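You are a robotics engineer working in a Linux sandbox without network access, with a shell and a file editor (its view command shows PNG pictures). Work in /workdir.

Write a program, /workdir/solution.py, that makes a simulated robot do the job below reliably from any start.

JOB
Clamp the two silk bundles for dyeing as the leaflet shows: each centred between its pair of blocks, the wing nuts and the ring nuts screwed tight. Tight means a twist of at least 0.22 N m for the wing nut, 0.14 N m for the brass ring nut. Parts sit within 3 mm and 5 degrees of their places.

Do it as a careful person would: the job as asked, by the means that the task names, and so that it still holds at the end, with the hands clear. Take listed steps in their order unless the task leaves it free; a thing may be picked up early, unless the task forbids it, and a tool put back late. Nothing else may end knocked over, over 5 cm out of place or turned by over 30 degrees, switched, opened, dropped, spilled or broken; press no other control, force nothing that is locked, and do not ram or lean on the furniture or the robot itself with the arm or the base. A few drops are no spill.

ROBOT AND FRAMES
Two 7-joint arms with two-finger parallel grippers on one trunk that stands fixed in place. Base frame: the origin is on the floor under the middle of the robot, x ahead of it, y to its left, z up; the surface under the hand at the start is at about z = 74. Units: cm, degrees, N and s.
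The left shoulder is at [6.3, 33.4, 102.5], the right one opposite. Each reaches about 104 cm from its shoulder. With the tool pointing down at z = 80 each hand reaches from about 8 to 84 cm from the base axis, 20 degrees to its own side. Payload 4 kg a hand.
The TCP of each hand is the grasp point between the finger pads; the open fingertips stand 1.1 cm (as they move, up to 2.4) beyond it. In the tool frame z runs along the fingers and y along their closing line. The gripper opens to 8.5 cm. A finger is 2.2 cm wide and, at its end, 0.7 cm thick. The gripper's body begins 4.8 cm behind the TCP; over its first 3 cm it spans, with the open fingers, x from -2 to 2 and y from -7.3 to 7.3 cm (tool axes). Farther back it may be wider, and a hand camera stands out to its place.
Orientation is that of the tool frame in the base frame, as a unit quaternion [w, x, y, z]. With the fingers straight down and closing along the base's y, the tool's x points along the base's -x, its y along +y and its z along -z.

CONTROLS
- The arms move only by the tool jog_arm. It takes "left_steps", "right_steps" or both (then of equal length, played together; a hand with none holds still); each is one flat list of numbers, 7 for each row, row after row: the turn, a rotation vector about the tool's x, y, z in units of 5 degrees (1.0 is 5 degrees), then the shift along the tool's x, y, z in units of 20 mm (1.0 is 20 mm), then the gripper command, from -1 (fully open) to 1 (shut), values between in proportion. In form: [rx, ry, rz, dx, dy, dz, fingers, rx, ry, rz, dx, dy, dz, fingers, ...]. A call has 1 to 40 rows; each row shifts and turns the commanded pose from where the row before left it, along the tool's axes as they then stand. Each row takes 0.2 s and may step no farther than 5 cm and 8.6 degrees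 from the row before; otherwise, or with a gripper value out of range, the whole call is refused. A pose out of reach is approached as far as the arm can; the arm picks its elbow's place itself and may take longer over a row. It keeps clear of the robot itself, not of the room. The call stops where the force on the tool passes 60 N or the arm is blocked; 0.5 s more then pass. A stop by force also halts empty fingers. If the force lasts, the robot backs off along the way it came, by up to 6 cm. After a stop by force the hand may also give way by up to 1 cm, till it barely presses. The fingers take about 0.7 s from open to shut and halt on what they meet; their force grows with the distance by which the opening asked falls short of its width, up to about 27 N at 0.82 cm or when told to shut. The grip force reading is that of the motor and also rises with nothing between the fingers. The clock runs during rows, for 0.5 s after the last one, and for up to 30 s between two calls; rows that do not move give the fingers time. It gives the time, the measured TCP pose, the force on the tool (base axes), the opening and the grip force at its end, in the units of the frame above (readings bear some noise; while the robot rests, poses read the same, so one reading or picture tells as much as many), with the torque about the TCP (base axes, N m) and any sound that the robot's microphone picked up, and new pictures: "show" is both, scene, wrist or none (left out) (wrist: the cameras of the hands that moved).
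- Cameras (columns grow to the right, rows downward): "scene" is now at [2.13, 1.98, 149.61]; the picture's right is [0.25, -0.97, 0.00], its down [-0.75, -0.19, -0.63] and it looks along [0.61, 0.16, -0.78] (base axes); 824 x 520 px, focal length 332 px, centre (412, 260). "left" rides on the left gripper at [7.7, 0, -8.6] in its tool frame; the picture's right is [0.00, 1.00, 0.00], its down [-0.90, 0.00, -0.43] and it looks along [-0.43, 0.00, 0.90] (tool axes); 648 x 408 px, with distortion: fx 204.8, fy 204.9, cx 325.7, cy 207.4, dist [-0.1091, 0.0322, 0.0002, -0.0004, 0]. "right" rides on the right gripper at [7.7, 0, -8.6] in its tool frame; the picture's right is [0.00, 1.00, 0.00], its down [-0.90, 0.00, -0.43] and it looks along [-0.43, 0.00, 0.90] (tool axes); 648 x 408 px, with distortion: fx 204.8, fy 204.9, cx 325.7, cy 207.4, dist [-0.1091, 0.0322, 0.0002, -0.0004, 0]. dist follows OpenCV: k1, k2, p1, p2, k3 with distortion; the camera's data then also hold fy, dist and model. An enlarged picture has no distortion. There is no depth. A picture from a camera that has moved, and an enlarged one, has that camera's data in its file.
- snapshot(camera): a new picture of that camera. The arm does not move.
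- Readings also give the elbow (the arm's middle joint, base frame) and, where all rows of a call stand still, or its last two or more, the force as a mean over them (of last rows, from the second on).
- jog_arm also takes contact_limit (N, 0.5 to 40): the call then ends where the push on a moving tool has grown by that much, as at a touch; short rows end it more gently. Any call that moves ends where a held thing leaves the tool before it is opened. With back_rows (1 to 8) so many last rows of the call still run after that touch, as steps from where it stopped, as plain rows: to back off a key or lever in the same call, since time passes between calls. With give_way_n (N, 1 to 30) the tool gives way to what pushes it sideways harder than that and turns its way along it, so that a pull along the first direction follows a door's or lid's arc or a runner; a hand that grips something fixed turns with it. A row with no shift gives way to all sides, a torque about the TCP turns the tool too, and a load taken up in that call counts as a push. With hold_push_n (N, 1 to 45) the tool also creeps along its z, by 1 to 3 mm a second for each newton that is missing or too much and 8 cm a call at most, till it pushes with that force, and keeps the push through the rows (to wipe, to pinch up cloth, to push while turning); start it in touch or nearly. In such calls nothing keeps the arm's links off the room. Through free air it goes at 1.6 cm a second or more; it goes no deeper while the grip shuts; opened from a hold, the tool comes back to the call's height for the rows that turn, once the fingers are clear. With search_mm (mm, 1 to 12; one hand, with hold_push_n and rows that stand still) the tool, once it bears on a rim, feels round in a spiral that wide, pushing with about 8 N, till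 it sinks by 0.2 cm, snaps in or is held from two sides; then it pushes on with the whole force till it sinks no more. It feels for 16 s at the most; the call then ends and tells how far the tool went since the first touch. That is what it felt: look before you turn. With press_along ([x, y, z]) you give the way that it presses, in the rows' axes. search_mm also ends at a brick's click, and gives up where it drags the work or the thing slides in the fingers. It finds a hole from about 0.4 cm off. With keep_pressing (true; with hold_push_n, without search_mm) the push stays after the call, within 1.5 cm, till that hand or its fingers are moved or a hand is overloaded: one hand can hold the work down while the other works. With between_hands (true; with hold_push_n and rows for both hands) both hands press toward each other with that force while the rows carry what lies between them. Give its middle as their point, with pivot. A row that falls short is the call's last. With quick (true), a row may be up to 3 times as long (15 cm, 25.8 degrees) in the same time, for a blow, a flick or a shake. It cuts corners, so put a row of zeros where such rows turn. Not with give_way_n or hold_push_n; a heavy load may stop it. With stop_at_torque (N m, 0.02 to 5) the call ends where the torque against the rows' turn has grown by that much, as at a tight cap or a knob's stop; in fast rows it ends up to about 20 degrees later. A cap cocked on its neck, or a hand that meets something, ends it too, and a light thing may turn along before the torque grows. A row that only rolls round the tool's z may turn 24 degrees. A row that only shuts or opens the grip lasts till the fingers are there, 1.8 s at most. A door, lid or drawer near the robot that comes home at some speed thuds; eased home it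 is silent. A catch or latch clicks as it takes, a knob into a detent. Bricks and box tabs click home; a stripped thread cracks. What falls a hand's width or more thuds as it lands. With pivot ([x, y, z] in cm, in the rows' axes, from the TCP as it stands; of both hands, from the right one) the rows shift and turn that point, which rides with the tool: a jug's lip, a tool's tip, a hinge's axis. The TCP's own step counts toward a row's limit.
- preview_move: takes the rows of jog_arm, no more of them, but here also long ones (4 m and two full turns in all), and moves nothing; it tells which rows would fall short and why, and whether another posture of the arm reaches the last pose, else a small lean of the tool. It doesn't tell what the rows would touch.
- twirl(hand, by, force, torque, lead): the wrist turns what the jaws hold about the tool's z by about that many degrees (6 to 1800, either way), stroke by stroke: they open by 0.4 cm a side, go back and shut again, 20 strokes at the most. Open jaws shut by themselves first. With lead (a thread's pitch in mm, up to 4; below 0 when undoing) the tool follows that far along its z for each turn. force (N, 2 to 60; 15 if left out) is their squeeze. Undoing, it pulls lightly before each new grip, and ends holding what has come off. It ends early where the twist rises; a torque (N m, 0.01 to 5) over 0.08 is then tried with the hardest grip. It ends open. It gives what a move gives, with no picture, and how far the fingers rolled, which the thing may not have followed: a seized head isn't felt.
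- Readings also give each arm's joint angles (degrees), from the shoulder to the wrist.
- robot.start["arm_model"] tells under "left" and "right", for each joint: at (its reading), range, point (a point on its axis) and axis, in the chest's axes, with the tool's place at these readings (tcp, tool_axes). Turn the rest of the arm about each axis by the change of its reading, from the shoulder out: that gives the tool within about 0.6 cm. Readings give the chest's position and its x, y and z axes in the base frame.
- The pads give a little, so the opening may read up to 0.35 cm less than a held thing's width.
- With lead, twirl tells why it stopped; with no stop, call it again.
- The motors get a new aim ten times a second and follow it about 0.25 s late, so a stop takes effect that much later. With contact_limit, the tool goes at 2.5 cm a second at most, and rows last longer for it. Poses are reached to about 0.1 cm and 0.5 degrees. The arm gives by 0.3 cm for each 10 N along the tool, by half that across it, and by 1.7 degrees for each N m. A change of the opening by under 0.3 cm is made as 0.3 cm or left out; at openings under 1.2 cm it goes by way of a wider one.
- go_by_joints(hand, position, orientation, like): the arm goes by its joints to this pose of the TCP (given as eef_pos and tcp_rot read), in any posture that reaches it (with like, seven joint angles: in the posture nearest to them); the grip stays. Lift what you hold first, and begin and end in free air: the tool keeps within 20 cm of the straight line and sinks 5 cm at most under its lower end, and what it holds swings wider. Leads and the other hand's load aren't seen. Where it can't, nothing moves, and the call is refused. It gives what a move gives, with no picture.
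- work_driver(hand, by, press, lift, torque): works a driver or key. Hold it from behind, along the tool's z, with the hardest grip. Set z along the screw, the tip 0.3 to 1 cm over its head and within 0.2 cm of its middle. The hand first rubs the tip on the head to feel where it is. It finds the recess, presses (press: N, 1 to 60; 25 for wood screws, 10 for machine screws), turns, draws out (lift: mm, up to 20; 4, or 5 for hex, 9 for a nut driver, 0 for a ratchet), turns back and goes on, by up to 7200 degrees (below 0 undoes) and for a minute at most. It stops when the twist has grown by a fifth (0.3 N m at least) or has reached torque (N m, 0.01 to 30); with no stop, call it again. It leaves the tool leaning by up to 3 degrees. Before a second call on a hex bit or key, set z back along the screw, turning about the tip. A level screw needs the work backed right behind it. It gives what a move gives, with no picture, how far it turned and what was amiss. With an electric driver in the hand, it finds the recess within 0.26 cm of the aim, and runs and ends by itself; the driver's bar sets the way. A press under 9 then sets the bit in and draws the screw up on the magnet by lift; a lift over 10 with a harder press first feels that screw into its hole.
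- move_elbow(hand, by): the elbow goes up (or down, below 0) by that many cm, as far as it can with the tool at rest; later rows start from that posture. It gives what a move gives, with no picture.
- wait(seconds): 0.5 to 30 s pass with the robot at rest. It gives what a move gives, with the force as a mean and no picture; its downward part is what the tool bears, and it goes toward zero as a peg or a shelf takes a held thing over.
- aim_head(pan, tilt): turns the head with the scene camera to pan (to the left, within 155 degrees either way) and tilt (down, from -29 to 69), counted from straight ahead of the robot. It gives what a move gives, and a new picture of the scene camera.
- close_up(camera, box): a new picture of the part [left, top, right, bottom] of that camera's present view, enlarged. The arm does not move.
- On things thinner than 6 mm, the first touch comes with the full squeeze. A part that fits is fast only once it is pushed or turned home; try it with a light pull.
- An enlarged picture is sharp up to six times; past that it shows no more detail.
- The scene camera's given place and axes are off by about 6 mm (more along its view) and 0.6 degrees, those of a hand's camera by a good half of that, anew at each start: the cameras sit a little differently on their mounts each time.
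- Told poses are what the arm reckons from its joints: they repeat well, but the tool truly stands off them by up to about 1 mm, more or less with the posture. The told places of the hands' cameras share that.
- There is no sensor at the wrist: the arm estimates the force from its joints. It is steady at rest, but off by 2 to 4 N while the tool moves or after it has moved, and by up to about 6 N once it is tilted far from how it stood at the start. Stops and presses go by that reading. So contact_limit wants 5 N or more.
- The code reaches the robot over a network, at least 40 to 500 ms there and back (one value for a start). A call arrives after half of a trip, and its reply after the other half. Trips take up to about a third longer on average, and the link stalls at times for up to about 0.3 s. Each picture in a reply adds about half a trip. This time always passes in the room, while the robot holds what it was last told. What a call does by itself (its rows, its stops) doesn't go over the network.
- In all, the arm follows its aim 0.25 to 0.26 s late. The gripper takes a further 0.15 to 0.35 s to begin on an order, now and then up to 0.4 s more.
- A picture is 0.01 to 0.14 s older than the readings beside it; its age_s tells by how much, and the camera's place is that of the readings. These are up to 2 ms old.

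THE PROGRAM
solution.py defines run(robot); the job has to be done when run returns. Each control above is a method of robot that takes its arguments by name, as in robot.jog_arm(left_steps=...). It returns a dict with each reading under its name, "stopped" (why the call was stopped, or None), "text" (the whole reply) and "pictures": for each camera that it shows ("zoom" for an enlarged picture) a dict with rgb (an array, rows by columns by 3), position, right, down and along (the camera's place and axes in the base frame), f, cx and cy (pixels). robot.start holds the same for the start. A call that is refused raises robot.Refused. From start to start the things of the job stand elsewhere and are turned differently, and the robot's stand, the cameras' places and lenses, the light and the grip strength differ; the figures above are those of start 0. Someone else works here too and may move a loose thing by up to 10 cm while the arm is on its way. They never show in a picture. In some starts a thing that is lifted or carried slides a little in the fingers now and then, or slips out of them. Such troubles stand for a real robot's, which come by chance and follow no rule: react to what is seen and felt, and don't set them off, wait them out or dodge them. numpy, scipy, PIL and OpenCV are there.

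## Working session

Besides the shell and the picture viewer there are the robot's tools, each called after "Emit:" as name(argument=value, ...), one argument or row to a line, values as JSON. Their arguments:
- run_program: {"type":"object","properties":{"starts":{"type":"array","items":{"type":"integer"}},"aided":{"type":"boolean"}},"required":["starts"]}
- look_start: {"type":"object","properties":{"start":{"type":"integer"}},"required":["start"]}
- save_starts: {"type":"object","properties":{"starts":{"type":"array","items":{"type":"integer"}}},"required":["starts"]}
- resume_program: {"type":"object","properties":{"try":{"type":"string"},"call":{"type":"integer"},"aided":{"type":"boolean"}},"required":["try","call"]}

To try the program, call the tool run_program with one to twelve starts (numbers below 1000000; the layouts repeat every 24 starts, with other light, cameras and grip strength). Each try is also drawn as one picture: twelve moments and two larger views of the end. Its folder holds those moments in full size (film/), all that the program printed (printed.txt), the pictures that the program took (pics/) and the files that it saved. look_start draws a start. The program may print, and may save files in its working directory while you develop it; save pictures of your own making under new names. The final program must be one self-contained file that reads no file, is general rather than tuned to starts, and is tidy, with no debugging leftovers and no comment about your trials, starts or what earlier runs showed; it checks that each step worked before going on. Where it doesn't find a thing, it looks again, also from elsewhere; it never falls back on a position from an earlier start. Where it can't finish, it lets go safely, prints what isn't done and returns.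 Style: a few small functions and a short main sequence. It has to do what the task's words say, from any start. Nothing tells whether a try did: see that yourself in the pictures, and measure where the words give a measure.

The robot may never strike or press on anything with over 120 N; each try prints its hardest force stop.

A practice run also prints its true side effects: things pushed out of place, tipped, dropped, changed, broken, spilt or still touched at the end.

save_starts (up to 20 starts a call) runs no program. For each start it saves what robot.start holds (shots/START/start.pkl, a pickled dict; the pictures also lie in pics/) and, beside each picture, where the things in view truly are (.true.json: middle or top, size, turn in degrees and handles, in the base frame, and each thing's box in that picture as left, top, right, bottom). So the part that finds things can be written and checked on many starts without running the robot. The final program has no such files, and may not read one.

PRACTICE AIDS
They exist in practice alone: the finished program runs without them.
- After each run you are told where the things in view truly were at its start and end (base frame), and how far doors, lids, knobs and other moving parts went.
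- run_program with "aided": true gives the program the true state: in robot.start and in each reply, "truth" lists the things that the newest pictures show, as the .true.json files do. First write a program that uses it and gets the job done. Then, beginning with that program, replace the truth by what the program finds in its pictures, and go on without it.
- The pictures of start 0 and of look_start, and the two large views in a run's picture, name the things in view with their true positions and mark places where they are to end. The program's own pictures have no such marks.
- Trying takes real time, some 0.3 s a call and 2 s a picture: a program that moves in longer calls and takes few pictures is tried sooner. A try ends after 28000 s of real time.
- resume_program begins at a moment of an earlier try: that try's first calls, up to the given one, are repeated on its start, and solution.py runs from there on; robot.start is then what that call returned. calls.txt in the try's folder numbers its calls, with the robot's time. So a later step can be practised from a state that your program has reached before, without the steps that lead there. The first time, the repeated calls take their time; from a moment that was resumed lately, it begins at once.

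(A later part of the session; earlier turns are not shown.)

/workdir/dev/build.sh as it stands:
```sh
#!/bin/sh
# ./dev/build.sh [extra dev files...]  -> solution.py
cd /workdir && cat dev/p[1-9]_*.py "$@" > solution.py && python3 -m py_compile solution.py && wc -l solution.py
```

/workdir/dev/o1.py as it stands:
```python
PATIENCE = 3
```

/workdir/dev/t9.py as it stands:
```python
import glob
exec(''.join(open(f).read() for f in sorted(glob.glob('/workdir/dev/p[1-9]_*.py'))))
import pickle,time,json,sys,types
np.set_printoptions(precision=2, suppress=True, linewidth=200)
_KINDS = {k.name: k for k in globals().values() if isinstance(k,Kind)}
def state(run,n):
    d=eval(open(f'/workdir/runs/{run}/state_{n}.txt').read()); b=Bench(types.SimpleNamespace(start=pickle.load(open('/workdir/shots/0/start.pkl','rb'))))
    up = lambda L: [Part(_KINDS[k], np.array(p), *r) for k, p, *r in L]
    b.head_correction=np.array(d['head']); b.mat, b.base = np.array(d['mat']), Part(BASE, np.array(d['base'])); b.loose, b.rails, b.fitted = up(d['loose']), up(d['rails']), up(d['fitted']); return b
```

```bash
cd /workdir; cat dev/p9*.py; cat dev/debug.py; cat dev/res.sh dev/lg.sh dev/sub.py
```

```text
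# ---------------------------------------------------------------- the job

def get_ready(bench):
    """Brings the arms to rest with their elbows up, calibrates the hand cameras and finds everything."""
    for arm in bench.arms:
        arm.go_by_joints(arm.rest)
        arm.parked = True
    for arm in bench.arms:
        if not arm.calibrate():
            arm.move(shift(y=-0.5 * arm.rest[1, 3]) @ arm.rest)
            if not arm.calibrate():
                raise Trouble(f"the {arm.side} camera does not see its fingers")
    bench.find_base()
    bench.take_stock()
    for kind in bench.missing():
        bench.find(kind, bench.base.centre)


def clear_the_way(bench):
    """Moves to a free spot any washer or nut that the finished stack would shut in."""
    tower = [Part(kind, bench.base.pose @ place) for kind, place in LEAFLET if kind not in HARDWARE]
    for part in [part for part in bench.loose if part.kind in HARDWARE]:
        for _ in range(4):
            later = bench.relief(part, tower)
            spots = list(itertools.islice(free_spots(bench, part.kind, later), 30))
            if plan_move(bench, part, part.pose, False, later)[0] < np.inf:
                break
            goal = min(spots, key=lambda pose: plan_move(bench, Part(part.kind, pose), pose, False, later)[0])
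            cost, move = plan_move(bench, part, goal, False, bench.relief(part))
            if cost < np.inf and take(bench, move):
                set_down(bench, move.arm, move.goal)
                break


def goal_for(bench, kind):
    """Where the next part of a kind is to be let go."""
    place = next(place for wanted, place in LEAFLET[len(bench.fitted):] if wanted is kind)
    return bench.base.pose @ shift(z=kind.let_go) @ place


def assemble(bench, count):
    """Puts the leaflet's parts on the base, in order, till there are so many."""
    for _ in range(8 * count):
        if len(bench.fitted) >= count:
            return
        kind = LEAFLET[len(bench.fitted)][0]
        parts = [part for part in bench.loose if part.kind is kind]
        if not parts:
            raise Trouble(f"no {kind.name} is to be seen")
        move = plan(bench, parts, goal_for(bench, kind))
        if not take(bench, move):
            continue
        if not move.final:
            set_down(bench, move.arm, move.goal)
        elif kind in NUTS:
            start_nut(bench, move)
        else:
            lay(bench, move)
    raise Trouble("the stack does not grow")


def put_on_nut(bench, index):
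    assemble(bench, index + 1)
    run_down(bench, index)


def free_hand(bench, arm):
    if arm.held:
        set_aside(bench, arm)
    else:
        arm.open(max(arm.width, 2.6) + 0.8)
    arm.move(bench.aloft(arm, arm.pose), step=1.5)


def look_at_base(bench):
    """Measures the base anew from three sides, or finds it again; the arm and its views."""
    arm, views = bench.survey(bench.base.centre, 12)
    try:
        for slack in 2.0, 0.5:
            bench.measure_base(arm, slack, views[:2])
    except Trouble:
        bench.find_base()
        raise
    return arm, views


def top_sits(bench):
    """Whether the block or bundle on top of the stack, if there is one, is still in its place."""
    if not bench.fitted or bench.fitted[-1].kind in ON_RODS:
        return True
    arm, views = look_at_base(bench)
    seen = bench.measure(arm, bench.stack[-1], [0.8, 0.8, 0.15, 0, 0, 8], views)
    return seen is not None and sits(seen, bench.stack[-1].pose, 0.22)


def on_its_rod(bench, part):
    """Whether the part that is due next has dropped onto its rod."""
    kind, place = LEAFLET[len(bench.fitted)]
    error = inv(bench.base.pose @ place) @ part.pose
    return (part.kind is kind and kind in ON_RODS and tilt(error) < 8 and norm(error[:2, 3]) < 0.5
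            and abs(error[2, 3]) < 0.5 + kind.let_go * (kind in NUTS))


def clear_strays(bench, near):
    """Finds the missing parts, and moves those that lie on something or have fallen over to free spots."""
    for _ in range(8):
        for kind in bench.missing():
            bench.find(kind, near)
        stray = max(filter(bench.astray, bench.loose), key=lambda part: part.centre[2], default=None)
        if stray is None:
            return
        if on_its_rod(bench, stray):
            place = LEAFLET[len(bench.fitted)][1]
            bench.fitted.append(Part(stray.kind, levelled(inv(bench.base.pose) @ stray.pose)))
            bench.fitted[-1].pose[:2, 3] = place[:2, 3]
            bench.loose.remove(stray)
            continue
        move = plan(bench, [stray], goal_for(bench, stray.kind))
        if take(bench, move):
            set_down(bench, move.arm, move.goal)
            near = move.goal[:3, 3]
    raise Trouble("a part will not lie flat")


def recover(bench):
    """After a trouble: empties the hands, finds what has been lost, clears it away and checks the clamp."""
    busy = [arm for arm in bench.arms if not arm.parked]
    near = busy[0].pose[:3, 3] if busy else bench.base.centre
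    for arm in busy:
        free_hand(bench, arm)
    look_at_base(bench)
    clear_strays(bench, near)
    while not top_sits(bench):
        bench.fitted.pop()
        clear_strays(bench, bench.base.centre)


PATIENCE = 6    # the job is given up when the same trouble has come so many times
STEPS = [("finding the parts", get_ready), ("freeing shut-in parts", clear_the_way),
         ("stacking blocks, bundles, bars and washers", assemble, 10),
         ("putting on the first wing nut", put_on_nut, 10), ("putting on the second wing nut", put_on_nut, 11),
         ("tightening the wing nuts", tighten_evenly, 11, 10),
         ("putting on the first ring nut", put_on_nut, 12), ("tightening the first ring nut", tighten, 12),
         ("putting on the second ring nut", put_on_nut, 13), ("tightening the second ring nut", tighten, 13)]


def run(robot):
    bench, steps, troubles, upset = Bench(robot), list(STEPS), Counter(), False
    while steps and max(troubles.values(), default=0) < PATIENCE:
        _, action, *arguments = steps[0]
        try:
            if upset and action is not get_ready:
                recover(bench)
            action(bench, *arguments)
            steps, upset = steps[1:], False
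        except (Trouble, robot.Refused) as trouble:
            print("Trouble:", trouble)
            troubles[str(trouble).split(":")[0]] += 1
            upset = True
    for arm in bench.arms:
        with contextlib.suppress(Trouble, robot.Refused):
            if bench.base and not arm.parked:
                free_hand(bench, arm)
            bench.park(arm)
    print("Not done: " + "; ".join(step[0] for step in steps) if steps else "The clamp is built and tight.")


# ======== DEV ONLY ========
import os as _os, time as _time, pickle as _pickle
np.set_printoptions(precision=2, suppress=True, linewidth=200)
_S = dict(t=0.0, n=0, calls=0, t0=_time.time())
def _p6(T): return ' '.join(f'{v:.2f}' for v in T[:3, 3]) + ' r ' + ' '.join(f'{v:.1f}' for v in rotation_of(T))
_print = print
def _log(*a):
    with open('log.txt', 'a') as f: _print(f"[{_S['t']:.0f}s c{_S['calls']}]", *a, file=f)
def print(*a): _log('###', *a); _print(f"[{_S['t']:.0f}s]", str(a[-1])[:70])
class _Robot:
    def __init__(s, r): s._r = r; s.start = r.start; s.Refused = r.Refused
    def __getattr__(s, n):
        def call(**k):
            r = getattr(s._r, n)(**k); _S['calls'] += 1; _S['t'] = r.get('time_s') or _S['t']; _S['truth'] = r.get('truth') or _S.get('truth')
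            if n == 'jog_arm':
                h = 'left' if 'left_steps' in k else 'right'
                if r.get('stopped') or 'stop_at_torque' in k or 'hold_push_n' in k:
                    _log('   jog', h[0], r[h + '_eef_pos'], 'F', r[h + '_force'], 'Mz', r[h + '_moment'][2], 'w', r[h + '_gripper_width'], 'j', [round(j) for j in r[h + '_joint angles']], (r.get('stopped') or '')[:110])
                e = [l for l in r['text'].split('\n') if l and not l.startswith(('left_', 'right_', 'time_s', 'chest', 'head', 'stopped in', 'left joints', 'right joints'))]
                if e: _log('   >>', str(e)[:300])
            return r
        return call
_fit0 = Fit.__init__
def _fit(s, views, shape, guess, spread, frame=None, cover=(), tries=3):
    _fit0(s, views, shape, guess, spread, frame, cover, tries)
    if views[0].size[0] > 700 or tries < 3: return
    _S['n'] += 1; name = ([k.name for k in (BASE, RED, YELLOW, CREAM, BAR, WASHER, WING_NUT, RING_NUT) if k.shape is shape] + ['pads'])[0].split()[-1 if shape in (BASE.shape, BAR.shape, BUNDLE) else 0]
    _log(f"  fit{_S['n']} {name} s={s.support:.2f} at", s.pose[:3, 3], f'y{heading(s.pose):.1f} t{tilt(s.pose):.1f} d', _p6(inv(s.frame) @ s.pose @ inv(s.local)))
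    ims = []
    for v in views:
        im = v.rgb[..., ::-1].copy(); P, D = v.edges_of(shape, s.pose, cover)
        if len(P):
            px = v.project(apply(s.pose, P))
            for p, e in zip(px[::2], v.edge_offsets(px, v.normals(s.pose, P, D), 3)[::2]):
                cv2.circle(im, tuple(int(round(q)) for q in p * 16), 12, (0, 255, 0) if abs(e) < 1 else (0, 255, 255) if abs(e) < 3.5 else (0, 0, 255), -1, cv2.LINE_AA, 4)
        ims.append(cv2.resize(im, (648, 411)))
    cv2.imwrite(f"f{_S['n']:03d}.jpg", np.hstack(ims), [1, 88])
    _pickle.dump(dict(name=name, views=[(cv2.imencode('.jpg', v.rgb, [1, 97])[1], v.f, v.centre, v.pose, [c.astype(np.float32) for c in v.cover]) for v in views], guess=guess, spread=spread, frame=frame, cover=[c.astype(np.float32) for c in cover], pose=s.pose), open(f"f{_S['n']:03d}.pkl", 'wb'))
Fit.__init__ = _fit
def _wrap(name, before=None, after=None, owner=None):
    f = getattr(owner, name) if owner else globals()[name]
    def g(*a, **k):
        if before: _log(name, before(*a, **k))
        r = f(*a, **k)
        if after: _log(name, '->', after(r, *a, **k))
        return r
    setattr(owner, name, g) if owner else globals().__setitem__(name, g)
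_wrap('take', lambda b, m: f"{m.part.kind.name} {m.arm.side} at {m.part.pose[:3,3]} grasp {m.grasp[:3,3]} lean {180-tilt(m.grasp):.0f} roll {m.arm.roll(m.part.pose@m.grasp):.0f}>{m.arm.roll(m.goal@m.grasp):.0f} {'' if m.final else 'RELAY '+str(m.goal[:2,3])+f' tilt {tilt(m.part.pose):.0f}>{tilt(m.goal):.0f} hand {180-tilt(m.part.pose@m.grasp):.0f}>{180-tilt(m.goal@m.grasp):.0f} w {m.grip.width}'} real {_time.time()-_S['t0']:.0f}", lambda r, b, m: f'{r} w {m.arm.width}')
_wrap('regrip', None, lambda r, b, a, i: f'{i} height {height(b,i):.3f} screwed {b.fitted[i].screwed:.0f} w {a.width} real {_time.time()-_S["t0"]:.0f}')
_TW = []
_screw0 = screw
def screw(b, a, i, angle, **k):
    _screw0(b, a, i, angle, **k); _TW.append(f'{a.twist:.2f}/{a.width:.2f}')
_wrap('twist_home', lambda *a: _TW.clear() or '', lambda r, *a: f'{r} ' + ' '.join(_TW))
_wrap('find', lambda b, k, near: f'{k.name} near {near}', lambda r, b, k, near: f'{b.loose[-1].kind.name if b.loose else None} {b.loose and b.loose[-1].centre} tilt {b.loose and round(tilt(b.loose[-1].pose))} missing {[k.name for k in b.missing()]} ' + str([(t['centre'], t['tilt']) for t in _S.get('truth') or [] if k.name.split()[0] in t['name'] and k.name.split()[-1] in t['name']]), Bench)
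_wrap('fit_any_way_up', None, lambda r, v, k, c: f'lead {c} -> {Part(k, r).centre} tilt {tilt(r):.0f}')
_wrap('recover', lambda b: _dump(b))
_wrap('take_stock', None, lambda r, b: [(p.kind.name[:6], *np.round(p.pose[:3, 3], 1).tolist(), round(heading(p.pose))) for p in b.loose], Bench)
_wrap('measure', None, lambda r, b, a, p, *x: None if r is None else 'base' if p.kind is BASE else 'in base ' + _p6(inv(b.base.pose) @ r), Bench)
_KINDS = {k.name: k for k in (BASE, RED, YELLOW, CREAM, PINK, BAR, WASHER, WING_NUT, RING_NUT, WASHER_RAIL)}
def _dump(b):
    pk = lambda L: [(p.kind.name, p.pose.tolist(), float(p.screwed)) for p in L]
    d = dict(head=b.head_correction.tolist(), mat=b.mat.tolist(), base=b.base.pose.tolist(), loose=pk(b.loose), rails=pk(b.rails), fitted=pk(b.fitted), step=_S.get('step'),
             arms=[(a.bias.tolist(), a.correction.tolist(), float(a.command), a.parked) for a in b.arms])
    open(f"state_{_S['calls']}.txt", 'w').write(repr(d)); return f'STATE n={len(b.fitted)}'
_wrap('plan', lambda b, *a: _dump(b))
_wrap('tighten', lambda b, *a: _dump(b))
_wrap('touch', None, lambda r, a, t: _p6(inv(t) @ a.pose) + f' z {r:.3f}')
_binit = Bench.__init__
def _bi(b, robot):
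    if _RESUME and 'left_tcp_rot' not in robot.start: robot.start = robot.wait(seconds=0.5)
    _binit(b, robot); _S['bench'] = b
    if _RESUME:
        for h in 'left', 'right': robot.start.setdefault('pictures', {})[h] = robot.snapshot(camera=h)['pictures'][h]
        d = _RESUME; up = lambda L: [Part(_KINDS[k], np.array(p), *r) for k, p, *r in L]
        b.head_correction, b.mat, b.base = np.array(d['head']), np.array(d['mat']), Part(BASE, np.array(d['base']))
        b.loose, b.rails, b.fitted = up(d['loose']), up(d['rails']), up(d['fitted'])
        for a, (bias, c, cmd, parked) in zip(b.arms, d['arms']): a.bias, a.correction, a.command, a.parked = np.array(bias), np.array(c), cmd, parked
Bench.__init__ = _bi
def _stepper(i, f):
    def g(*a): _S['step'] = i; return f(*a)
    return g
STEPS = [(s[0], _stepper(i, s[1]), *s[2:]) for i, s in enumerate(STEPS)]
_RESUME, _LAST, _AFTER = None, 99, None
_run = run
def run(robot):
    global STEPS
    STEPS = STEPS[_RESUME['step'] if _RESUME else 0:_LAST]
    _run(_Robot(robot))
    if _AFTER: _AFTER(_S['bench'])
    print(f"END real {round(_time.time() - _S['t0'])}")
#!/bin/sh
# res.sh run call [extra files]
cd /workdir; r=$1; c=$2; shift; shift; echo "_RESUME = $(cat runs/$r/state_$c.txt)" > dev/o2.py; dev/build.sh dev/debug.py dev/o1.py dev/o2.py "$@"
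#!/bin/sh
# lg.sh run t0 t1 [width]
awk -v a=$2 -v b=$3 '{t=substr($1,2)+0; if(t>=a&&t<=b)print}' /workdir/runs/$1/log.txt | grep -v "measure -> base" | sed 's/  */ /g' | cut -c1-${4:-150}
def sub(f,a,b):
    import glob
    f=glob.glob('/workdir/dev/'+f+'*.py')[0]; s=open(f).read(); assert s.count(a)==1,(f,a,s.count(a)); open(f,'w').write(s.replace(a,b))
def redef(f,name,new):
    import glob,re
    f=glob.glob('/workdir/dev/'+f+'*.py')[0]; s=open(f).read()
    m=re.search(r'^( *)(def|class) '+name+r'\b.*\n(?:(?:\1 .*|)\n)*',s,re.M); assert m,name
    body=m.group(0); tail=body[len(body.rstrip('\n')):]
    open(f,'w').write(s[:m.start()]+(new.strip('\n')+tail if new else '')+s[m.end():])
```

```bash
cd /workdir; cat dev/o1.py; dev/build.sh dev/debug.py dev/o1.py
```

```text
PATIENCE = 3
1707 solution.py
```

Emit:
run_program(
  starts=[244,248,250,251,253,246],
)

```text
start 244: the program ran to its end; ended at 2132 s after 1155 calls; force stops 0; side effects: none; picture: runs/025_start244/film.png
truly, at the start (base frame, cm): clamp base middle [64.5, 6.5, 82.7], turned -90.0 degrees; red round block middle [77.5, -11.0, 75.4], turned 90.0 degrees; red round block middle [69.7, -19.3, 75.4], turned -148.0 degrees; cream silk bundle middle [57.5, 24.0, 75.8], turned 93.0 degrees; clamp bar middle [77.5, 29.0, 75.5], turned 90.0 degrees; yellow square block middle [77.5, -21.0, 75.4], turned 90.0 degrees; yellow square block middle [68.0, -11.0, 75.4], turned 90.0 degrees; pink silk bundle middle [57.5, 35.2, 75.8], turned 88.0 degrees; clamp bar middle [68.0, 29.0, 75.5], turned 90.0 degrees; steel washer middle [77.5, 10.5, 75.8], turned 90.0 degrees; steel washer middle [77.5, 2.5, 75.8], turned 90.0 degrees; wing nut middle [62.1, -11.9, 75.8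], turned 137.0 degrees; brass ring nut middle [61.9, -19.6, 77.0], turned -164.0 degrees; wing nut middle [55.5, -10.5, 75.8], turned 90.0 degrees; brass ring nut middle [55.5, -20.5, 77.0], turned 90.0 degrees; blue work board middle [67.0, 6.5, 74.8], turned -90.0 degrees
truly, at the end (base frame, cm): clamp base middle [64.9, 6.2, 82.7], turned -90.0 degrees; red round block middle [65.0, 6.2, 77.2], turned 120.0 degrees; red round block middle [65.0, 6.2, 80.0], turned -73.0 degrees; cream silk bundle middle [65.0, 6.4, 78.6], turned 90.0 degrees; clamp bar middle [65.0, 6.2, 86.0], turned 90.0 degrees; yellow square block middle [65.0, 6.3, 82.2], turned 180.0 degrees; yellow square block middle [65.0, 6.3, 85.0], turned -180.0 degrees; pink silk bundle middle [64.9, 6.4, 83.6], turned -90.0 degrees; clamp bar middle [64.8, 6.3, 81.1], turned 90.0 degrees; steel washer middle [65.0, -1.2, 86.8], turned 91.0 degrees; steel washer middle [64.9, 13.8, 86.8], turned 90.0 degrees; wing nut middle [65.0, -1.3, 87.9], turned -107.0 degrees; brass ring nut middle [65.0, -1.3, 91.7], turned -89.0 degrees; wing nut middle [64.9, 13.7, 87.9], turned 64.0 degrees; brass ring nut middle [64.9, 13.7, 91.7], turned -90.0 degrees; blue tie-dyed t-shirt middle [67.2, -50.4, 77.2], its own corners (two of the hem, then the upper outer ends) [[75.1, -49.9, 74.1], [67.9, -50.8, 74.1], [62.3, -40.6, 74.1], [72.7, -58.1, 74.1]], the middle of its top edge [58.8, -48.2, 74.5], 20% lying open
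[438s] the clamp bar is not where it was
[2132s] The clamp is built and tight.
[2132s] END real 3354

start 248: the program ran to its end; ended at 2291 s after 1090 calls; force stops 0; side effects: none; picture: runs/025_start248/film.png
truly, at the start (base frame, cm): clamp base middle [64.5, 16.5, 82.7], turned -90.0 degrees; red round block middle [77.5, -1.0, 75.4], turned 90.0 degrees; red round block middle [69.2, -11.1, 75.4], turned 90.0 degrees; cream silk bundle middle [57.5, 34.0, 75.8], turned 93.0 degrees; clamp bar middle [76.6, 44.2, 75.5], turned 99.0 degrees; yellow square block middle [77.5, -11.0, 75.4], turned 90.0 degrees; yellow square block middle [68.0, -1.0, 75.4], turned 90.0 degrees; pink silk bundle middle [58.9, 46.0, 75.8], turned -1.0 degrees; clamp bar middle [68.0, 39.0, 75.5], turned 90.0 degrees; steel washer middle [77.5, 20.5, 75.8], turned 90.0 degrees; steel washer middle [77.5, 12.5, 75.8], turned 90.0 degrees; wing nut middle [61.0, -0.5, 75.8], turned 90.0 degrees; brass ring nut middle [61.0, -10.5, 77.0], turned 90.0 degrees; wing nut middle [55.5, -0.5, 75.8], turned 90.0 degrees; brass ring nut middle [55.5, -10.5, 77.0], turned 90.0 degrees; blue tie-dyed t-shirt middle [67.2, -40.4, 77.2], its own corners (two of the hem, then the upper outer ends) [[75.1, -39.9, 74.1], [67.9, -40.9, 74.1], [62.2, -30.6, 74.1], [72.7, -48.1, 74.1]], the middle of its top edge [58.8, -38.2, 74.5], 20% lying open
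truly, at the end (base frame, cm): clamp base middle [65.0, 16.1, 82.7], turned -93.0 degrees; red round block middle [65.1, 16.1, 80.0], turned -3.0 degrees; red round block middle [65.1, 16.0, 77.2], turned 72.0 degrees; cream silk bundle middle [65.1, 16.1, 78.6], turned 88.0 degrees; clamp bar middle [65.0, 16.0, 86.0], turned 88.0 degrees; yellow square block middle [65.0, 16.0, 85.0], turned 87.0 degrees; yellow square block middle [65.1, 16.1, 82.2], turned 87.0 degrees; pink silk bundle middle [65.1, 16.2, 83.6], turned -93.0 degrees; clamp bar middle [65.0, 16.1, 81.1], turned -92.0 degrees; steel washer middle [64.6, 8.6, 86.8], turned 87.0 degrees; steel washer middle [65.4, 23.6, 86.8], turned 87.0 degrees; wing nut middle [65.4, 23.6, 87.9], turned 32.0 degrees; brass ring nut middle [65.4, 23.6, 91.7], turned 88.0 degrees; wing nut middle [64.7, 8.6, 87.9], turned 23.0 degrees; brass ring nut middle [64.7, 8.6, 91.7], turned 88.0 degrees; blue tie-dyed t-shirt middle [67.2, -40.4, 77.2], its own corners (two of the hem, then the upper outer ends) [[75.1, -39.9, 74.1], [67.9, -40.9, 74.1], [62.2, -30.6, 74.1], [72.7, -48.1, 74.1]], the middle of its top edge [58.8, -38.2, 74.5], 20% lying open
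[2291s] The clamp is built and tight.
[2291s] END real 3788

start 250: the program ran to its end; ended at 2308 s after 1131 calls; force stops 0; side effects: none; picture: runs/025_start250/film.png
truly, at the start (base frame, cm): clamp base middle [64.5, 6.5, 82.7], turned -90.0 degrees; red round block middle [77.5, -11.0, 75.4], turned 90.0 degrees; red round block middle [68.0, -21.0, 75.4], turned 90.0 degrees; cream silk bundle middle [57.5, 24.0, 75.8], turned 93.0 degrees; clamp bar middle [77.5, 29.0, 75.5], turned 90.0 degrees; yellow square block middle [77.5, -21.0, 75.4], turned 90.0 degrees; yellow square block middle [68.0, -11.0, 75.4], turned 90.0 degrees; pink silk bundle middle [57.5, 35.2, 75.8], turned 88.0 degrees; clamp bar middle [68.0, 29.0, 75.5], turned 90.0 degrees; steel washer middle [77.5, 10.5, 75.8], turned 90.0 degrees; steel washer middle [77.5, 2.5, 75.8], turned 90.0 degrees; wing nut middle [61.0, -10.5, 75.8], turned 90.0 degrees; brass ring nut middle [61.0, -20.5, 77.0], turned 90.0 degrees; wing nut middle [55.3, -8.5, 75.8], turned -179.0 degrees; brass ring nut middle [55.5, -20.5, 77.0], turned 90.0 degrees; blue work board middle [67.0, 6.5, 74.8], turned -90.0 degrees
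truly, at the end (base frame, cm): clamp base middle [65.5, 6.3, 82.7], turned -96.0 degrees; red round block middle [65.5, 6.2, 77.2], turned 114.0 degrees; red round block middle [65.5, 6.2, 80.0], turned 116.0 degrees; cream silk bundle middle [65.5, 6.3, 78.6], turned 85.0 degrees; clamp bar middle [65.4, 6.3, 86.0], turned 84.0 degrees; yellow square block middle [65.5, 6.2, 82.1], turned 175.0 degrees; yellow square block middle [65.5, 6.1, 84.9], turned 84.0 degrees; pink silk bundle middle [65.5, 6.3, 83.5], turned -96.0 degrees; clamp bar middle [65.4, 6.3, 81.1], turned 84.0 degrees; steel washer middle [64.6, -1.2, 86.8], turned 41.0 degrees; steel washer middle [66.2, 13.7, 86.7], turned 54.0 degrees; wing nut middle [66.2, 13.7, 87.8], turned -101.0 degrees; brass ring nut middle [66.2, 13.7, 91.7], turned -96.0 degrees; wing nut middle [64.7, -1.2, 87.9], turned -121.0 degrees; brass ring nut middle [64.7, -1.2, 91.7], turned 84.0 degrees; blue tie-dyed t-shirt middle [67.2, -50.4, 77.2], its own corners (two of the hem, then the upper outer ends) [[75.1, -49.9, 74.1], [67.9, -50.8, 74.1], [62.3, -40.6, 74.1], [72.7, -58.1, 74.1]], the middle of its top edge [58.8, -48.2, 74.5], 20% lying open
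[2308s] The clamp is built and tight.
[2308s] END real 3689

start 251: the program ran to its end; ended at 2154 s after 1071 calls; force stops 0; side effects: none; picture: runs/025_start251/film.png
truly, at the start (base frame, cm): clamp base middle [64.5, 6.5, 82.7], turned -90.0 degrees; red round block middle [77.5, -11.0, 75.4], turned 90.0 degrees; red round block middle [68.0, -20.1, 75.4], turned 81.0 degrees; cream silk bundle middle [57.5, 24.0, 75.8], turned 93.0 degrees; clamp bar middle [77.5, 29.0, 75.5], turned 90.0 degrees; yellow square block middle [77.5, -21.0, 75.4], turned 90.0 degrees; yellow square block middle [68.0, -11.0, 75.4], turned 90.0 degrees; pink silk bundle middle [56.6, 33.3, 75.8], turned 169.0 degrees; clamp bar middle [68.0, 29.0, 75.5], turned 90.0 degrees; steel washer middle [77.5, 10.5, 75.8], turned 90.0 degrees; steel washer middle [77.5, 2.5, 75.8], turned 90.0 degrees; wing nut middle [61.0, -10.5, 75.8], turned 90.0 degrees; brass ring nut middle [61.0, -20.5, 77.0], turned 90.0 degrees; wing nut middle [54.7, -11.6, 75.8], turned -97.0 degrees; brass ring nut middle [55.5, -20.5, 77.0], turned 90.0 degrees; blue work board middle [67.0, 6.5, 74.8], turned -90.0 degrees
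truly, at the end (base frame, cm): clamp base middle [65.4, 6.0, 82.7], turned -89.0 degrees; red round block middle [65.4, 6.0, 77.2], turned 121.0 degrees; red round block middle [65.4, 6.0, 80.0], turned 111.0 degrees; cream silk bundle middle [65.4, 6.1, 78.6], turned 90.0 degrees; clamp bar middle [65.3, 6.0, 86.0], turned 91.0 degrees; yellow square block middle [65.3, 6.0, 82.2], turned -180.0 degrees; yellow square block middle [65.4, 5.9, 85.0], turned 90.0 degrees; pink silk bundle middle [65.3, 6.0, 83.6], turned 91.0 degrees; clamp bar middle [65.4, 5.9, 81.1], turned 90.0 degrees; steel washer middle [65.4, -1.5, 86.8], turned 76.0 degrees; steel washer middle [65.2, 13.5, 86.8], turned 90.0 degrees; wing nut middle [65.3, 13.5, 87.9], turned 68.0 degrees; brass ring nut middle [65.3, 13.5, 91.7], turned -90.0 degrees; wing nut middle [65.5, -1.5, 87.9], turned -110.0 degrees; brass ring nut middle [65.5, -1.5, 91.7], turned 91.0 degrees; blue tie-dyed t-shirt middle [67.2, -50.4, 77.2], its own corners (two of the hem, then the upper outer ends) [[75.1, -49.9, 74.1], [67.9, -50.8, 74.1], [62.3, -40.6, 74.1], [72.7, -58.1, 74.1]], the middle of its top edge [58.8, -48.2, 74.5], 20% lying open
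[2154s] The clamp is built and tight.
[2154s] END real 3524

start 253: the program ran to its end; ended at 2209 s after 1167 calls; force stops 0; side effects: none; picture: runs/025_start253/film.png
truly, at the start (base frame, cm): clamp base middle [59.5, 11.5, 82.7], turned -90.0 degrees; red round block middle [72.5, -6.0, 75.4], turned 90.0 degrees; red round block middle [63.0, -16.0, 75.4], turned 90.0 degrees; cream silk bundle middle [52.5, 29.0, 75.8], turned 93.0 degrees; clamp bar middle [72.5, 34.0, 75.5], turned 90.0 degrees; yellow square block middle [74.3, -14.2, 75.4], turned -40.0 degrees; yellow square block middle [64.3, -5.7, 75.4], turned 143.0 degrees; pink silk bundle middle [52.5, 40.2, 75.8], turned 88.0 degrees; clamp bar middle [63.0, 34.0, 75.5], turned 90.0 degrees; steel washer middle [72.5, 15.5, 75.8], turned 90.0 degrees; steel washer middle [72.5, 7.5, 75.8], turned 90.0 degrees; wing nut middle [55.6, -3.5, 75.8], turned -58.0 degrees; brass ring nut middle [56.0, -15.5, 77.0], turned 90.0 degrees; wing nut middle [50.5, -5.5, 75.8], turned 90.0 degrees; brass ring nut middle [50.5, -15.5, 77.0], turned 90.0 degrees; blue work board middle [62.0, 11.5, 74.8], turned -90.0 degrees
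truly, at the end (base frame, cm): clamp base middle [59.9, 11.7, 82.7], turned -96.0 degrees; red round block middle [59.9, 11.6, 80.0], turned 100.0 degrees; red round block middle [59.9, 11.3, 77.2], turned 116.0 degrees; cream silk bundle middle [59.8, 11.6, 78.6], turned 84.0 degrees; clamp bar middle [59.9, 11.7, 86.0], turned -97.0 degrees; yellow square block middle [59.9, 11.7, 85.0], turned -7.0 degrees; yellow square block middle [59.7, 11.6, 82.2], turned 83.0 degrees; pink silk bundle middle [59.7, 11.7, 83.6], turned -97.0 degrees; clamp bar middle [59.9, 11.6, 81.1], turned -97.0 degrees; steel washer middle [59.0, 4.2, 86.8], turned 82.0 degrees; steel washer middle [60.8, 19.2, 86.8], turned 52.0 degrees; wing nut middle [60.7, 19.2, 87.9], turned -161.0 degrees; brass ring nut middle [60.7, 19.2, 91.7], turned 84.0 degrees; wing nut middle [59.1, 4.3, 87.9], turned 15.0 degrees; brass ring nut middle [59.1, 4.3, 91.7], turned 84.0 degrees; blue tie-dyed t-shirt middle [62.2, -45.4, 77.2], its own corners (two of the hem, then the upper outer ends) [[70.1, -44.9, 74.1], [62.9, -45.9, 74.1], [57.2, -35.6, 74.1], [67.7, -53.1, 74.1]], the middle of its top edge [53.8, -43.2, 74.5], 20% lying open
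[271s] the red block is not where it was
[2208s] The clamp is built and tight.
[2208s] END real 3491

start 246: the program ran to its end; ended at 2169 s after 1136 calls; force stops 0; side effects: none; picture: runs/025_start246/film.png
truly, at the start (base frame, cm): clamp base middle [64.5, 1.5, 82.7], turned -90.0 degrees; red round block middle [77.5, -16.0, 75.4], turned 90.0 degrees; red round block middle [68.0, -26.0, 75.4], turned 90.0 degrees; cream silk bundle middle [57.5, 19.0, 75.8], turned 93.0 degrees; clamp bar middle [77.5, 24.0, 75.5], turned 90.0 degrees; yellow square block middle [77.5, -26.0, 75.4], turned 90.0 degrees; yellow square block middle [70.0, -17.6, 75.4], turned -146.0 degrees; pink silk bundle middle [58.7, 31.8, 75.8], turned 67.0 degrees; clamp bar middle [68.0, 24.0, 75.5], turned 90.0 degrees; steel washer middle [77.5, 5.5, 75.8], turned 90.0 degrees; steel washer middle [77.5, -2.5, 75.8], turned 90.0 degrees; wing nut middle [61.0, -15.5, 75.8], turned 90.0 degrees; brass ring nut middle [61.0, -25.5, 77.0], turned 90.0 degrees; wing nut middle [55.5, -15.5, 75.8], turned 90.0 degrees; brass ring nut middle [55.0, -24.3, 77.0], turned -19.0 degrees; blue work board middle [67.0, 1.5, 74.8], turned -90.0 degrees
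truly, at the end (base frame, cm): clamp base middle [65.0, 0.7, 82.7], turned -91.0 degrees; red round block middle [64.9, 0.6, 80.0], turned 120.0 degrees; red round block middle [64.9, 0.6, 77.2], turned 90.0 degrees; cream silk bundle middle [64.9, 0.6, 78.6], turned 90.0 degrees; clamp bar middle [64.9, 0.7, 86.0], turned 89.0 degrees; yellow square block middle [64.9, 0.6, 82.1], turned 179.0 degrees; yellow square block middle [65.0, 0.7, 84.9], turned -91.0 degrees; pink silk bundle middle [64.9, 0.6, 83.5], turned -92.0 degrees; clamp bar middle [65.0, 0.7, 81.1], turned 89.0 degrees; steel washer middle [64.8, -6.9, 86.8], turned 90.0 degrees; steel washer middle [65.1, 8.1, 86.7], turned 88.0 degrees; wing nut middle [65.1, 8.2, 87.8], turned 67.0 degrees; brass ring nut middle [65.1, 8.2, 91.7], turned -90.0 degrees; wing nut middle [64.9, -6.8, 87.9], turned 47.0 degrees; brass ring nut middle [64.9, -6.8, 91.7], turned 89.0 degrees; blue tie-dyed t-shirt middle [67.2, -55.4, 77.2], its own corners (two of the hem, then the upper outer ends) [[75.1, -54.9, 74.1], [67.9, -55.9, 74.1], [62.2, -45.6, 74.1], [72.7, -63.1, 74.1]], the middle of its top edge [58.8, -53.2, 74.5], 20% lying open
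[2168s] The clamp is built and tight.
[2168s] END real 3657
```

```bash
cd /workdir; cp -r dev/p[1-9]_*.py /tmp/; mkdir -p dev/bak2; cp dev/p[1-9]_*.py dev/bak2/; dev/lg.sh 025_start253 40 330 170
```

```text
[84s c39] fit_any_way_up -> lead [50.3 -5.54 75.71] -> [50.47 -5.55 75.92] tilt 3
[84s c39] fit5 wing s=0.42 at [50.45 -5.6 75. ] y89.9 t3.1 d 0.00 -0.00 -0.00 r 0.0 -0.0 0.0
[84s c39] fit6 wing s=0.41 at [50.48 -5.55 74.99] y90.0 t0.0 d 0.00 0.00 -0.01 r 0.0 0.0 0.2
[84s c39] find -> wing nut [50.48 -5.55 75.91] tilt 0 missing [] []
[84s c39] plan STATE n=0
[84s c39] take red block right at [ 62.74 -16.08 74.7 ] grasp [-0.01 -0. 2.38] lean 5 roll -2>5 real 166
[118s c43] fit7 red s=0.76 at [ 63.08 -16. 74.95] y-0.0 t0.9 d 0.35 -0.01 0.25 r -0.4 0.8 0.0
[118s c43] measure -> in base -27.47 -3.86 0.33 r -0.2 0.9 -89.9
[131s c53] take -> True w 5.11
[136s c56] fit8 red s=0.37 at [59.3 11.58 92.88] y30.0 t0.5 d 0.10 -0.02 -0.00 r 0.0 -0.0 0.1
[136s c56] fit9 red s=0.55 at [59.23 11.55 92.75] y30.2 t1.2 d 0.04 -0.00 -0.14 r 0.7 0.6 0.3
[136s c56] fit10 red s=0.56 at [59.23 11.55 92.75] y26.4 t1.3 d 0.04 -0.01 -0.13 r 0.8 0.6 -3.5
[136s c57] fit11 base s=0.67 at [59.55 11.45 74.91] y89.9 t0.1 d 0.18 -0.22 0.21 r -0.0 0.1 -0.0
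[146s c60] fit12 red s=0.56 at [59.46 11.52 78.75] y29.9 t0.4 d -0.00 -0.00 0.00 r 0.0 -0.0 0.2
[146s c60] fit13 red s=0.55 at [59.45 11.52 78.75] y29.9 t0.5 d -0.00 -0.00 -0.00 r -0.0 0.0 0.2
[146s c60] fit14 red s=0.56 at [59.46 11.52 78.75] y30.4 t0.5 d -0.00 -0.00 -0.00 r -0.0 0.0 0.7
[146s c61] fit15 base s=0.63 at [59.55 11.48 74.94] y89.8 t0.1 d 0.02 0.02 0.03 r 0.0 0.1 -0.0
[161s c72] fit16 base s=0.61 at [59.57 11.47 74.89] y89.9 t0.2 d 0.01 -0.02 -0.05 r -0.1 0.2 0.1
[161s c73] fit17 red s=0.74 at [59.64 11.39 76.38] y29.9 t0.2 d -0.01 -0.11 -0.31 r -0.0 0.0 0.0
[161s c73] measure -> in base -0.08 -0.07 1.49 r -0.0 0.0 -60.0
[184s c90] fit18 base s=0.62 at [59.58 11.46 74.89] y89.9 t0.2 d 0.00 -0.01 0.00 r -0.1 0.2 0.0
[184s c91] fit19 red s=0.79 at [59.63 11.41 76.39] y29.9 t0.2 d -0.01 -0.07 -0.30 r 0.0 0.0 0.0
[184s c91] measure -> in base -0.06 -0.04 1.50 r -0.0 -0.0 -60.0
[184s c91] plan STATE n=1
[184s c91] take cream bundle left at [52.33 29.06 74.71] grasp [-2.5 0. 2.6] lean 0 roll -79>-66 real 279
[200s c97] fit20 bundle s=0.66 at [52.37 28.92 74.8 ] y92.9 t0.2 d 0.14 0.03 0.09 r 0.0 -0.2 0.1
[200s c97] measure -> in base 17.45 7.24 -0.04 r -0.1 0.1 3.0
[210s c104] take -> True w 5.26
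[214s c107] fit21 bundle s=0.44 at [59.4 11.45 92.99] y90.3 t0.3 d 0.07 -0.08 0.00 r -0.0 -0.0 0.2
[214s c107] fit22 bundle s=0.55 at [59.47 11.63 92.68] y90.3 t0.5 d -0.12 0.00 -0.32 r -0.2 -0.0 0.1
[214s c107] fit23 bundle s=0.57 at [59.48 11.62 92.64] y90.2 t0.8 d -0.12 0.00 -0.33 r -0.0 -0.5 0.0
[214s c108] fit24 base s=0.63 at [59.34 11.45 74.76] y89.9 t0.1 d 0.01 -0.24 -0.13 r 0.0 -0.1 -0.0
[223s c111] fit25 bundle s=0.44 at [59.35 11.36 79.64] y89.8 t0.2 d 0.00 0.00 0.00 r 0.0 0.0 0.0
[223s c111] fit26 bundle s=0.44 at [59.34 11.37 79.62] y89.9 t0.3 d -0.01 0.01 -0.02 r -0.3 0.0 0.2
[223s c111] fit27 bundle s=0.49 at [59.36 11.35 79.59] y89.7 t0.9 d -0.00 0.00 -0.02 r 0.1 -0.8 -0.1
[223s c112] fit28 base s=0.51 at [59.33 11.43 74.77] y89.9 t0.4 d 0.02 -0.01 0.00 r -0.1 0.4 -0.0
[235s c120] fit29 base s=0.46 at [59.34 11.42 74.75] y89.9 t0.1 d 0.02 0.00 -0.02 r -0.0 0.1 -0.0
[235s c121] fit30 bundle s=0.51 at [59.36 11.27 77.68] y89.3 t0.1 d 0.14 0.02 0.13 r 0.0 -0.0 -0.6
[235s c121] measure -> in base -0.14 -0.02 2.93 r -0.0 -0.0 -0.6
[256s c136] fit31 base s=0.47 at [59.33 11.42 74.75] y89.9 t0.1 d -0.00 -0.00 0.00 r -0.0 0.1 -0.0
[256s c137] fit32 bundle s=0.51 at [59.35 11.43 77.7 ] y90.0 t0.1 d -0.01 0.01 0.15 r 0.0 0.0 0.1
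[256s c137] measure -> in base 0.01 -0.01 2.95 r 0.0 0.0 0.1
[256s c137] plan STATE n=2
[256s c137] take red block right at [72.26 -6.07 74.7 ] grasp [-0.02 -0.02 2.45] lean 10 roll 24>5 real 385
[271s c143] fit33 red s=0.07 at [74.01 -5.59 74.49] y0.0 t1.2 d 1.58 -0.88 -0.21 r 1.1 -0.5 -0.0
[271s c143] measure -> None
[271s c143] ### Trouble: the red block is not where it was
[271s c143] recover STATE n=2
[293s c158] fit34 base s=0.59 at [59.29 11.51 74.77] y89.8 t0.2 d -0.04 0.09 0.01 r 0.1 0.2 -0.0
[293s c159] fit35 base s=0.60 at [59.3 11.51 74.77] y89.9 t0.2 d 0.00 -0.00 -0.00 r 0.1 0.2 0.0
[293s c159] find red block near [72.28 -6.13 81.72]
```

View /workdir/runs/025_start253/film.png

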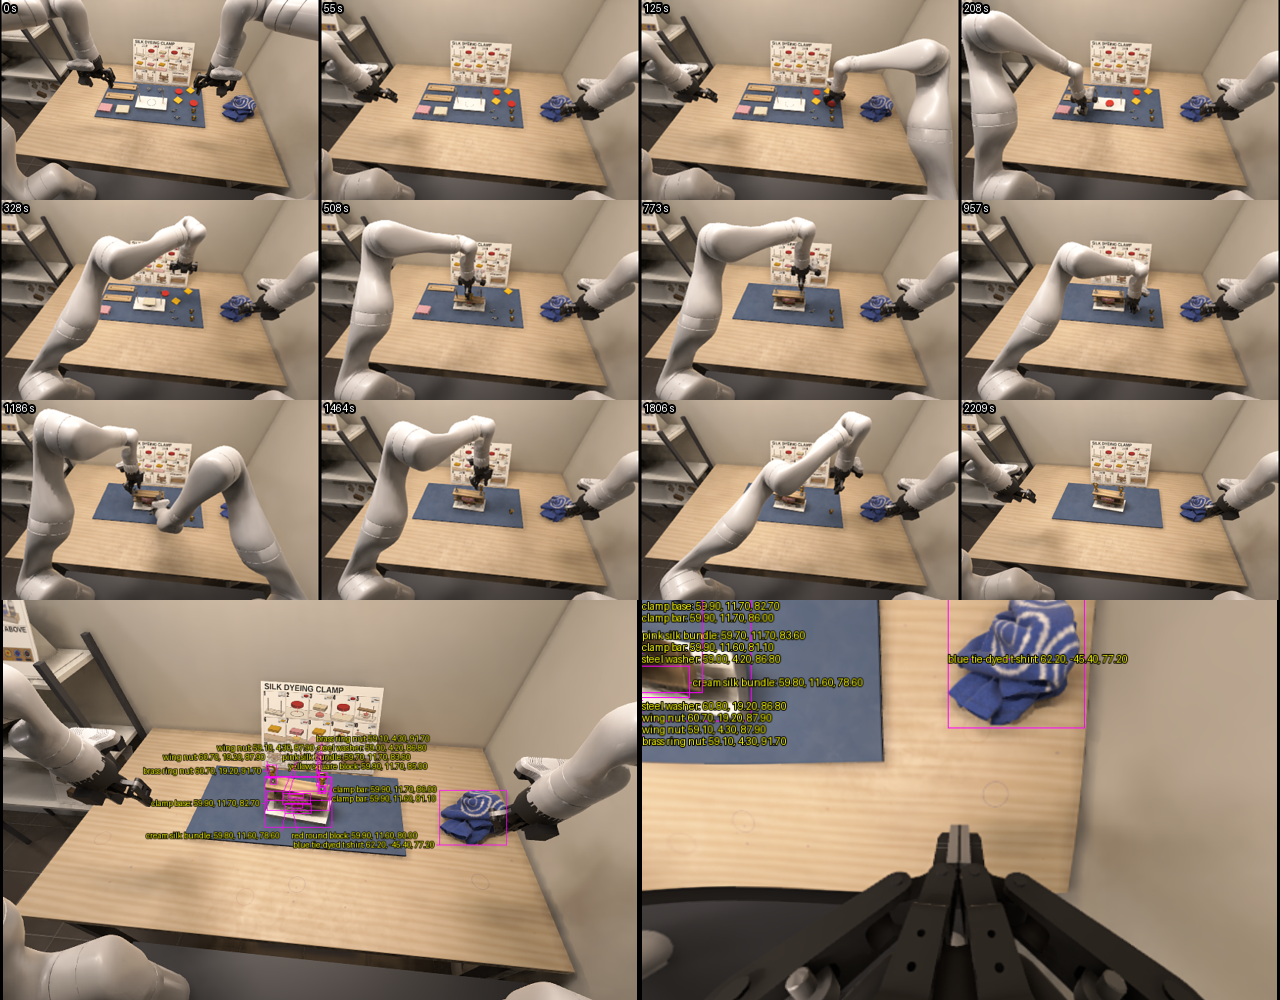

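```bash
cd /workdir; cat dev/t10.py | head -60; python3 -c "
import cv2,numpy as np
ims=[cv2.imread(f'runs/025_start253/f{n:03d}.jpg')[:,:648] for n in (12,16,17,19)]
cv2.imwrite('/tmp/m.png',np.vstack([np.hstack(ims[:2]),np.hstack(ims[2:])]))"; for s in 244 246 248 250 251 253; do echo $s; grep "measure -> in base" runs/025_start$s/log.txt | awk '{if ($7<1 && $7>-1 && $8<1 && $8>-1) printf "%s %s %s | ", $7,$8,$9} END {print ""}'; done
```

```text
exec(open('/workdir/dev/t9.py').read())
def load(run,n):
    d=pickle.load(open(f'/workdir/runs/{run}/f{n:03d}.pkl','rb')); vs=[]
    for j,f,c,p,*cv in d['views']:
        v=View.__new__(View); v.cover=cv[0] if cv else []; v.rgb=cv2.imdecode(j,1); v.f,v.centre,v.pose=f,c,p; v.size=np.array(v.rgb.shape[1::-1]); vs.append(v)
    d['views']=vs; return d
def draw(v,items,crop=None,w=640):
    im=cv2.resize(v.rgb[...,::-1],None,fx=2,fy=2,interpolation=cv2.INTER_CUBIC); im=(255*(im/255.)**.7).astype(np.uint8)
    for shape,pose,cover in items:
        P,D=v.edges_of(shape,pose,cover)
        for p in (v.project(apply(pose,P))[::3]*2+.5 if len(P) else []): cv2.circle(im,tuple(int(round(q)) for q in p*16),16,(0,255,0),-1,cv2.LINE_AA,4)
    if crop is not None:
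        px=v.project(crop)*2; c=(px.min(0)+px.max(0))/2; h=max((px.max(0)-px.min(0))*[1,1/.632])*.6
        im=cv2.getRectSubPix(im,(int(2*h),int(2*h*.632)),tuple(c))
    return cv2.resize(im,(w,int(w*.632)),interpolation=cv2.INTER_AREA)
def sheet(ims,cols):
    while len(ims)%cols: ims.append(0*ims[0])
    cv2.imwrite('/tmp/m.png',np.vstack([np.hstack(ims[i:i+cols]) for i in range(0,len(ims),cols)]))
244
0.01 -0.05 1.81 | 0.11 -0.03 2.93 | -0.04 -0.05 4.44 | -0.01 0.09 5.68 | -0.13 -0.02 6.76 | 0.06 0.00 6.57 | 0.06 0.01 7.84 | -0.02 -0.02 9.39 | -0.04 -0.09 9.65 | -0.11 -0.06 10.67 | 
246
-0.06 0.10 1.81 | -0.04 0.06 2.89 | 0.02 0.06 4.46 | 0.05 -0.02 5.63 | -0.00 0.10 6.58 | 0.01 0.05 7.76 | 0.05 0.04 9.54 | -0.04 0.09 10.62 | 
248
-0.05 -0.02 1.87 | 0.02 -0.04 2.77 | 0.02 -0.02 4.44 | -0.08 0.08 5.63 | 0.03 -0.03 6.63 | 0.10 -0.02 7.74 | -0.09 0.04 9.41 | -0.12 -0.00 10.57 | 
250
-0.00 -0.02 1.52 | 0.01 0.01 2.86 | -0.00 -0.03 4.43 | 0.08 0.04 5.60 | 0.10 -0.10 6.62 | -0.01 -0.10 6.64 | 0.07 -0.03 7.75 | -0.08 -0.06 9.37 | -0.06 -0.02 10.55 | 
251
-0.02 0.02 1.56 | 0.07 -0.07 2.93 | -0.10 0.07 4.45 | 0.06 0.01 4.45 | 0.02 -0.04 5.64 | 0.00 0.03 6.66 | 0.08 -0.01 7.78 | -0.09 -0.05 9.42 | -0.02 0.00 10.65 | 
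253
-0.08 -0.07 1.49 | -0.06 -0.04 1.50 | -0.14 -0.02 2.93 | 0.01 -0.01 2.95 | 0.07 -0.07 2.71 | -0.15 0.11 4.48 | 0.01 -0.04 4.51 | -0.06 -0.07 5.68 | -0.02 0.00 6.64 | 0.06 0.10 7.80 | 0.05 0.01 9.48 | -0.00 -0.00 10.68 | 
```

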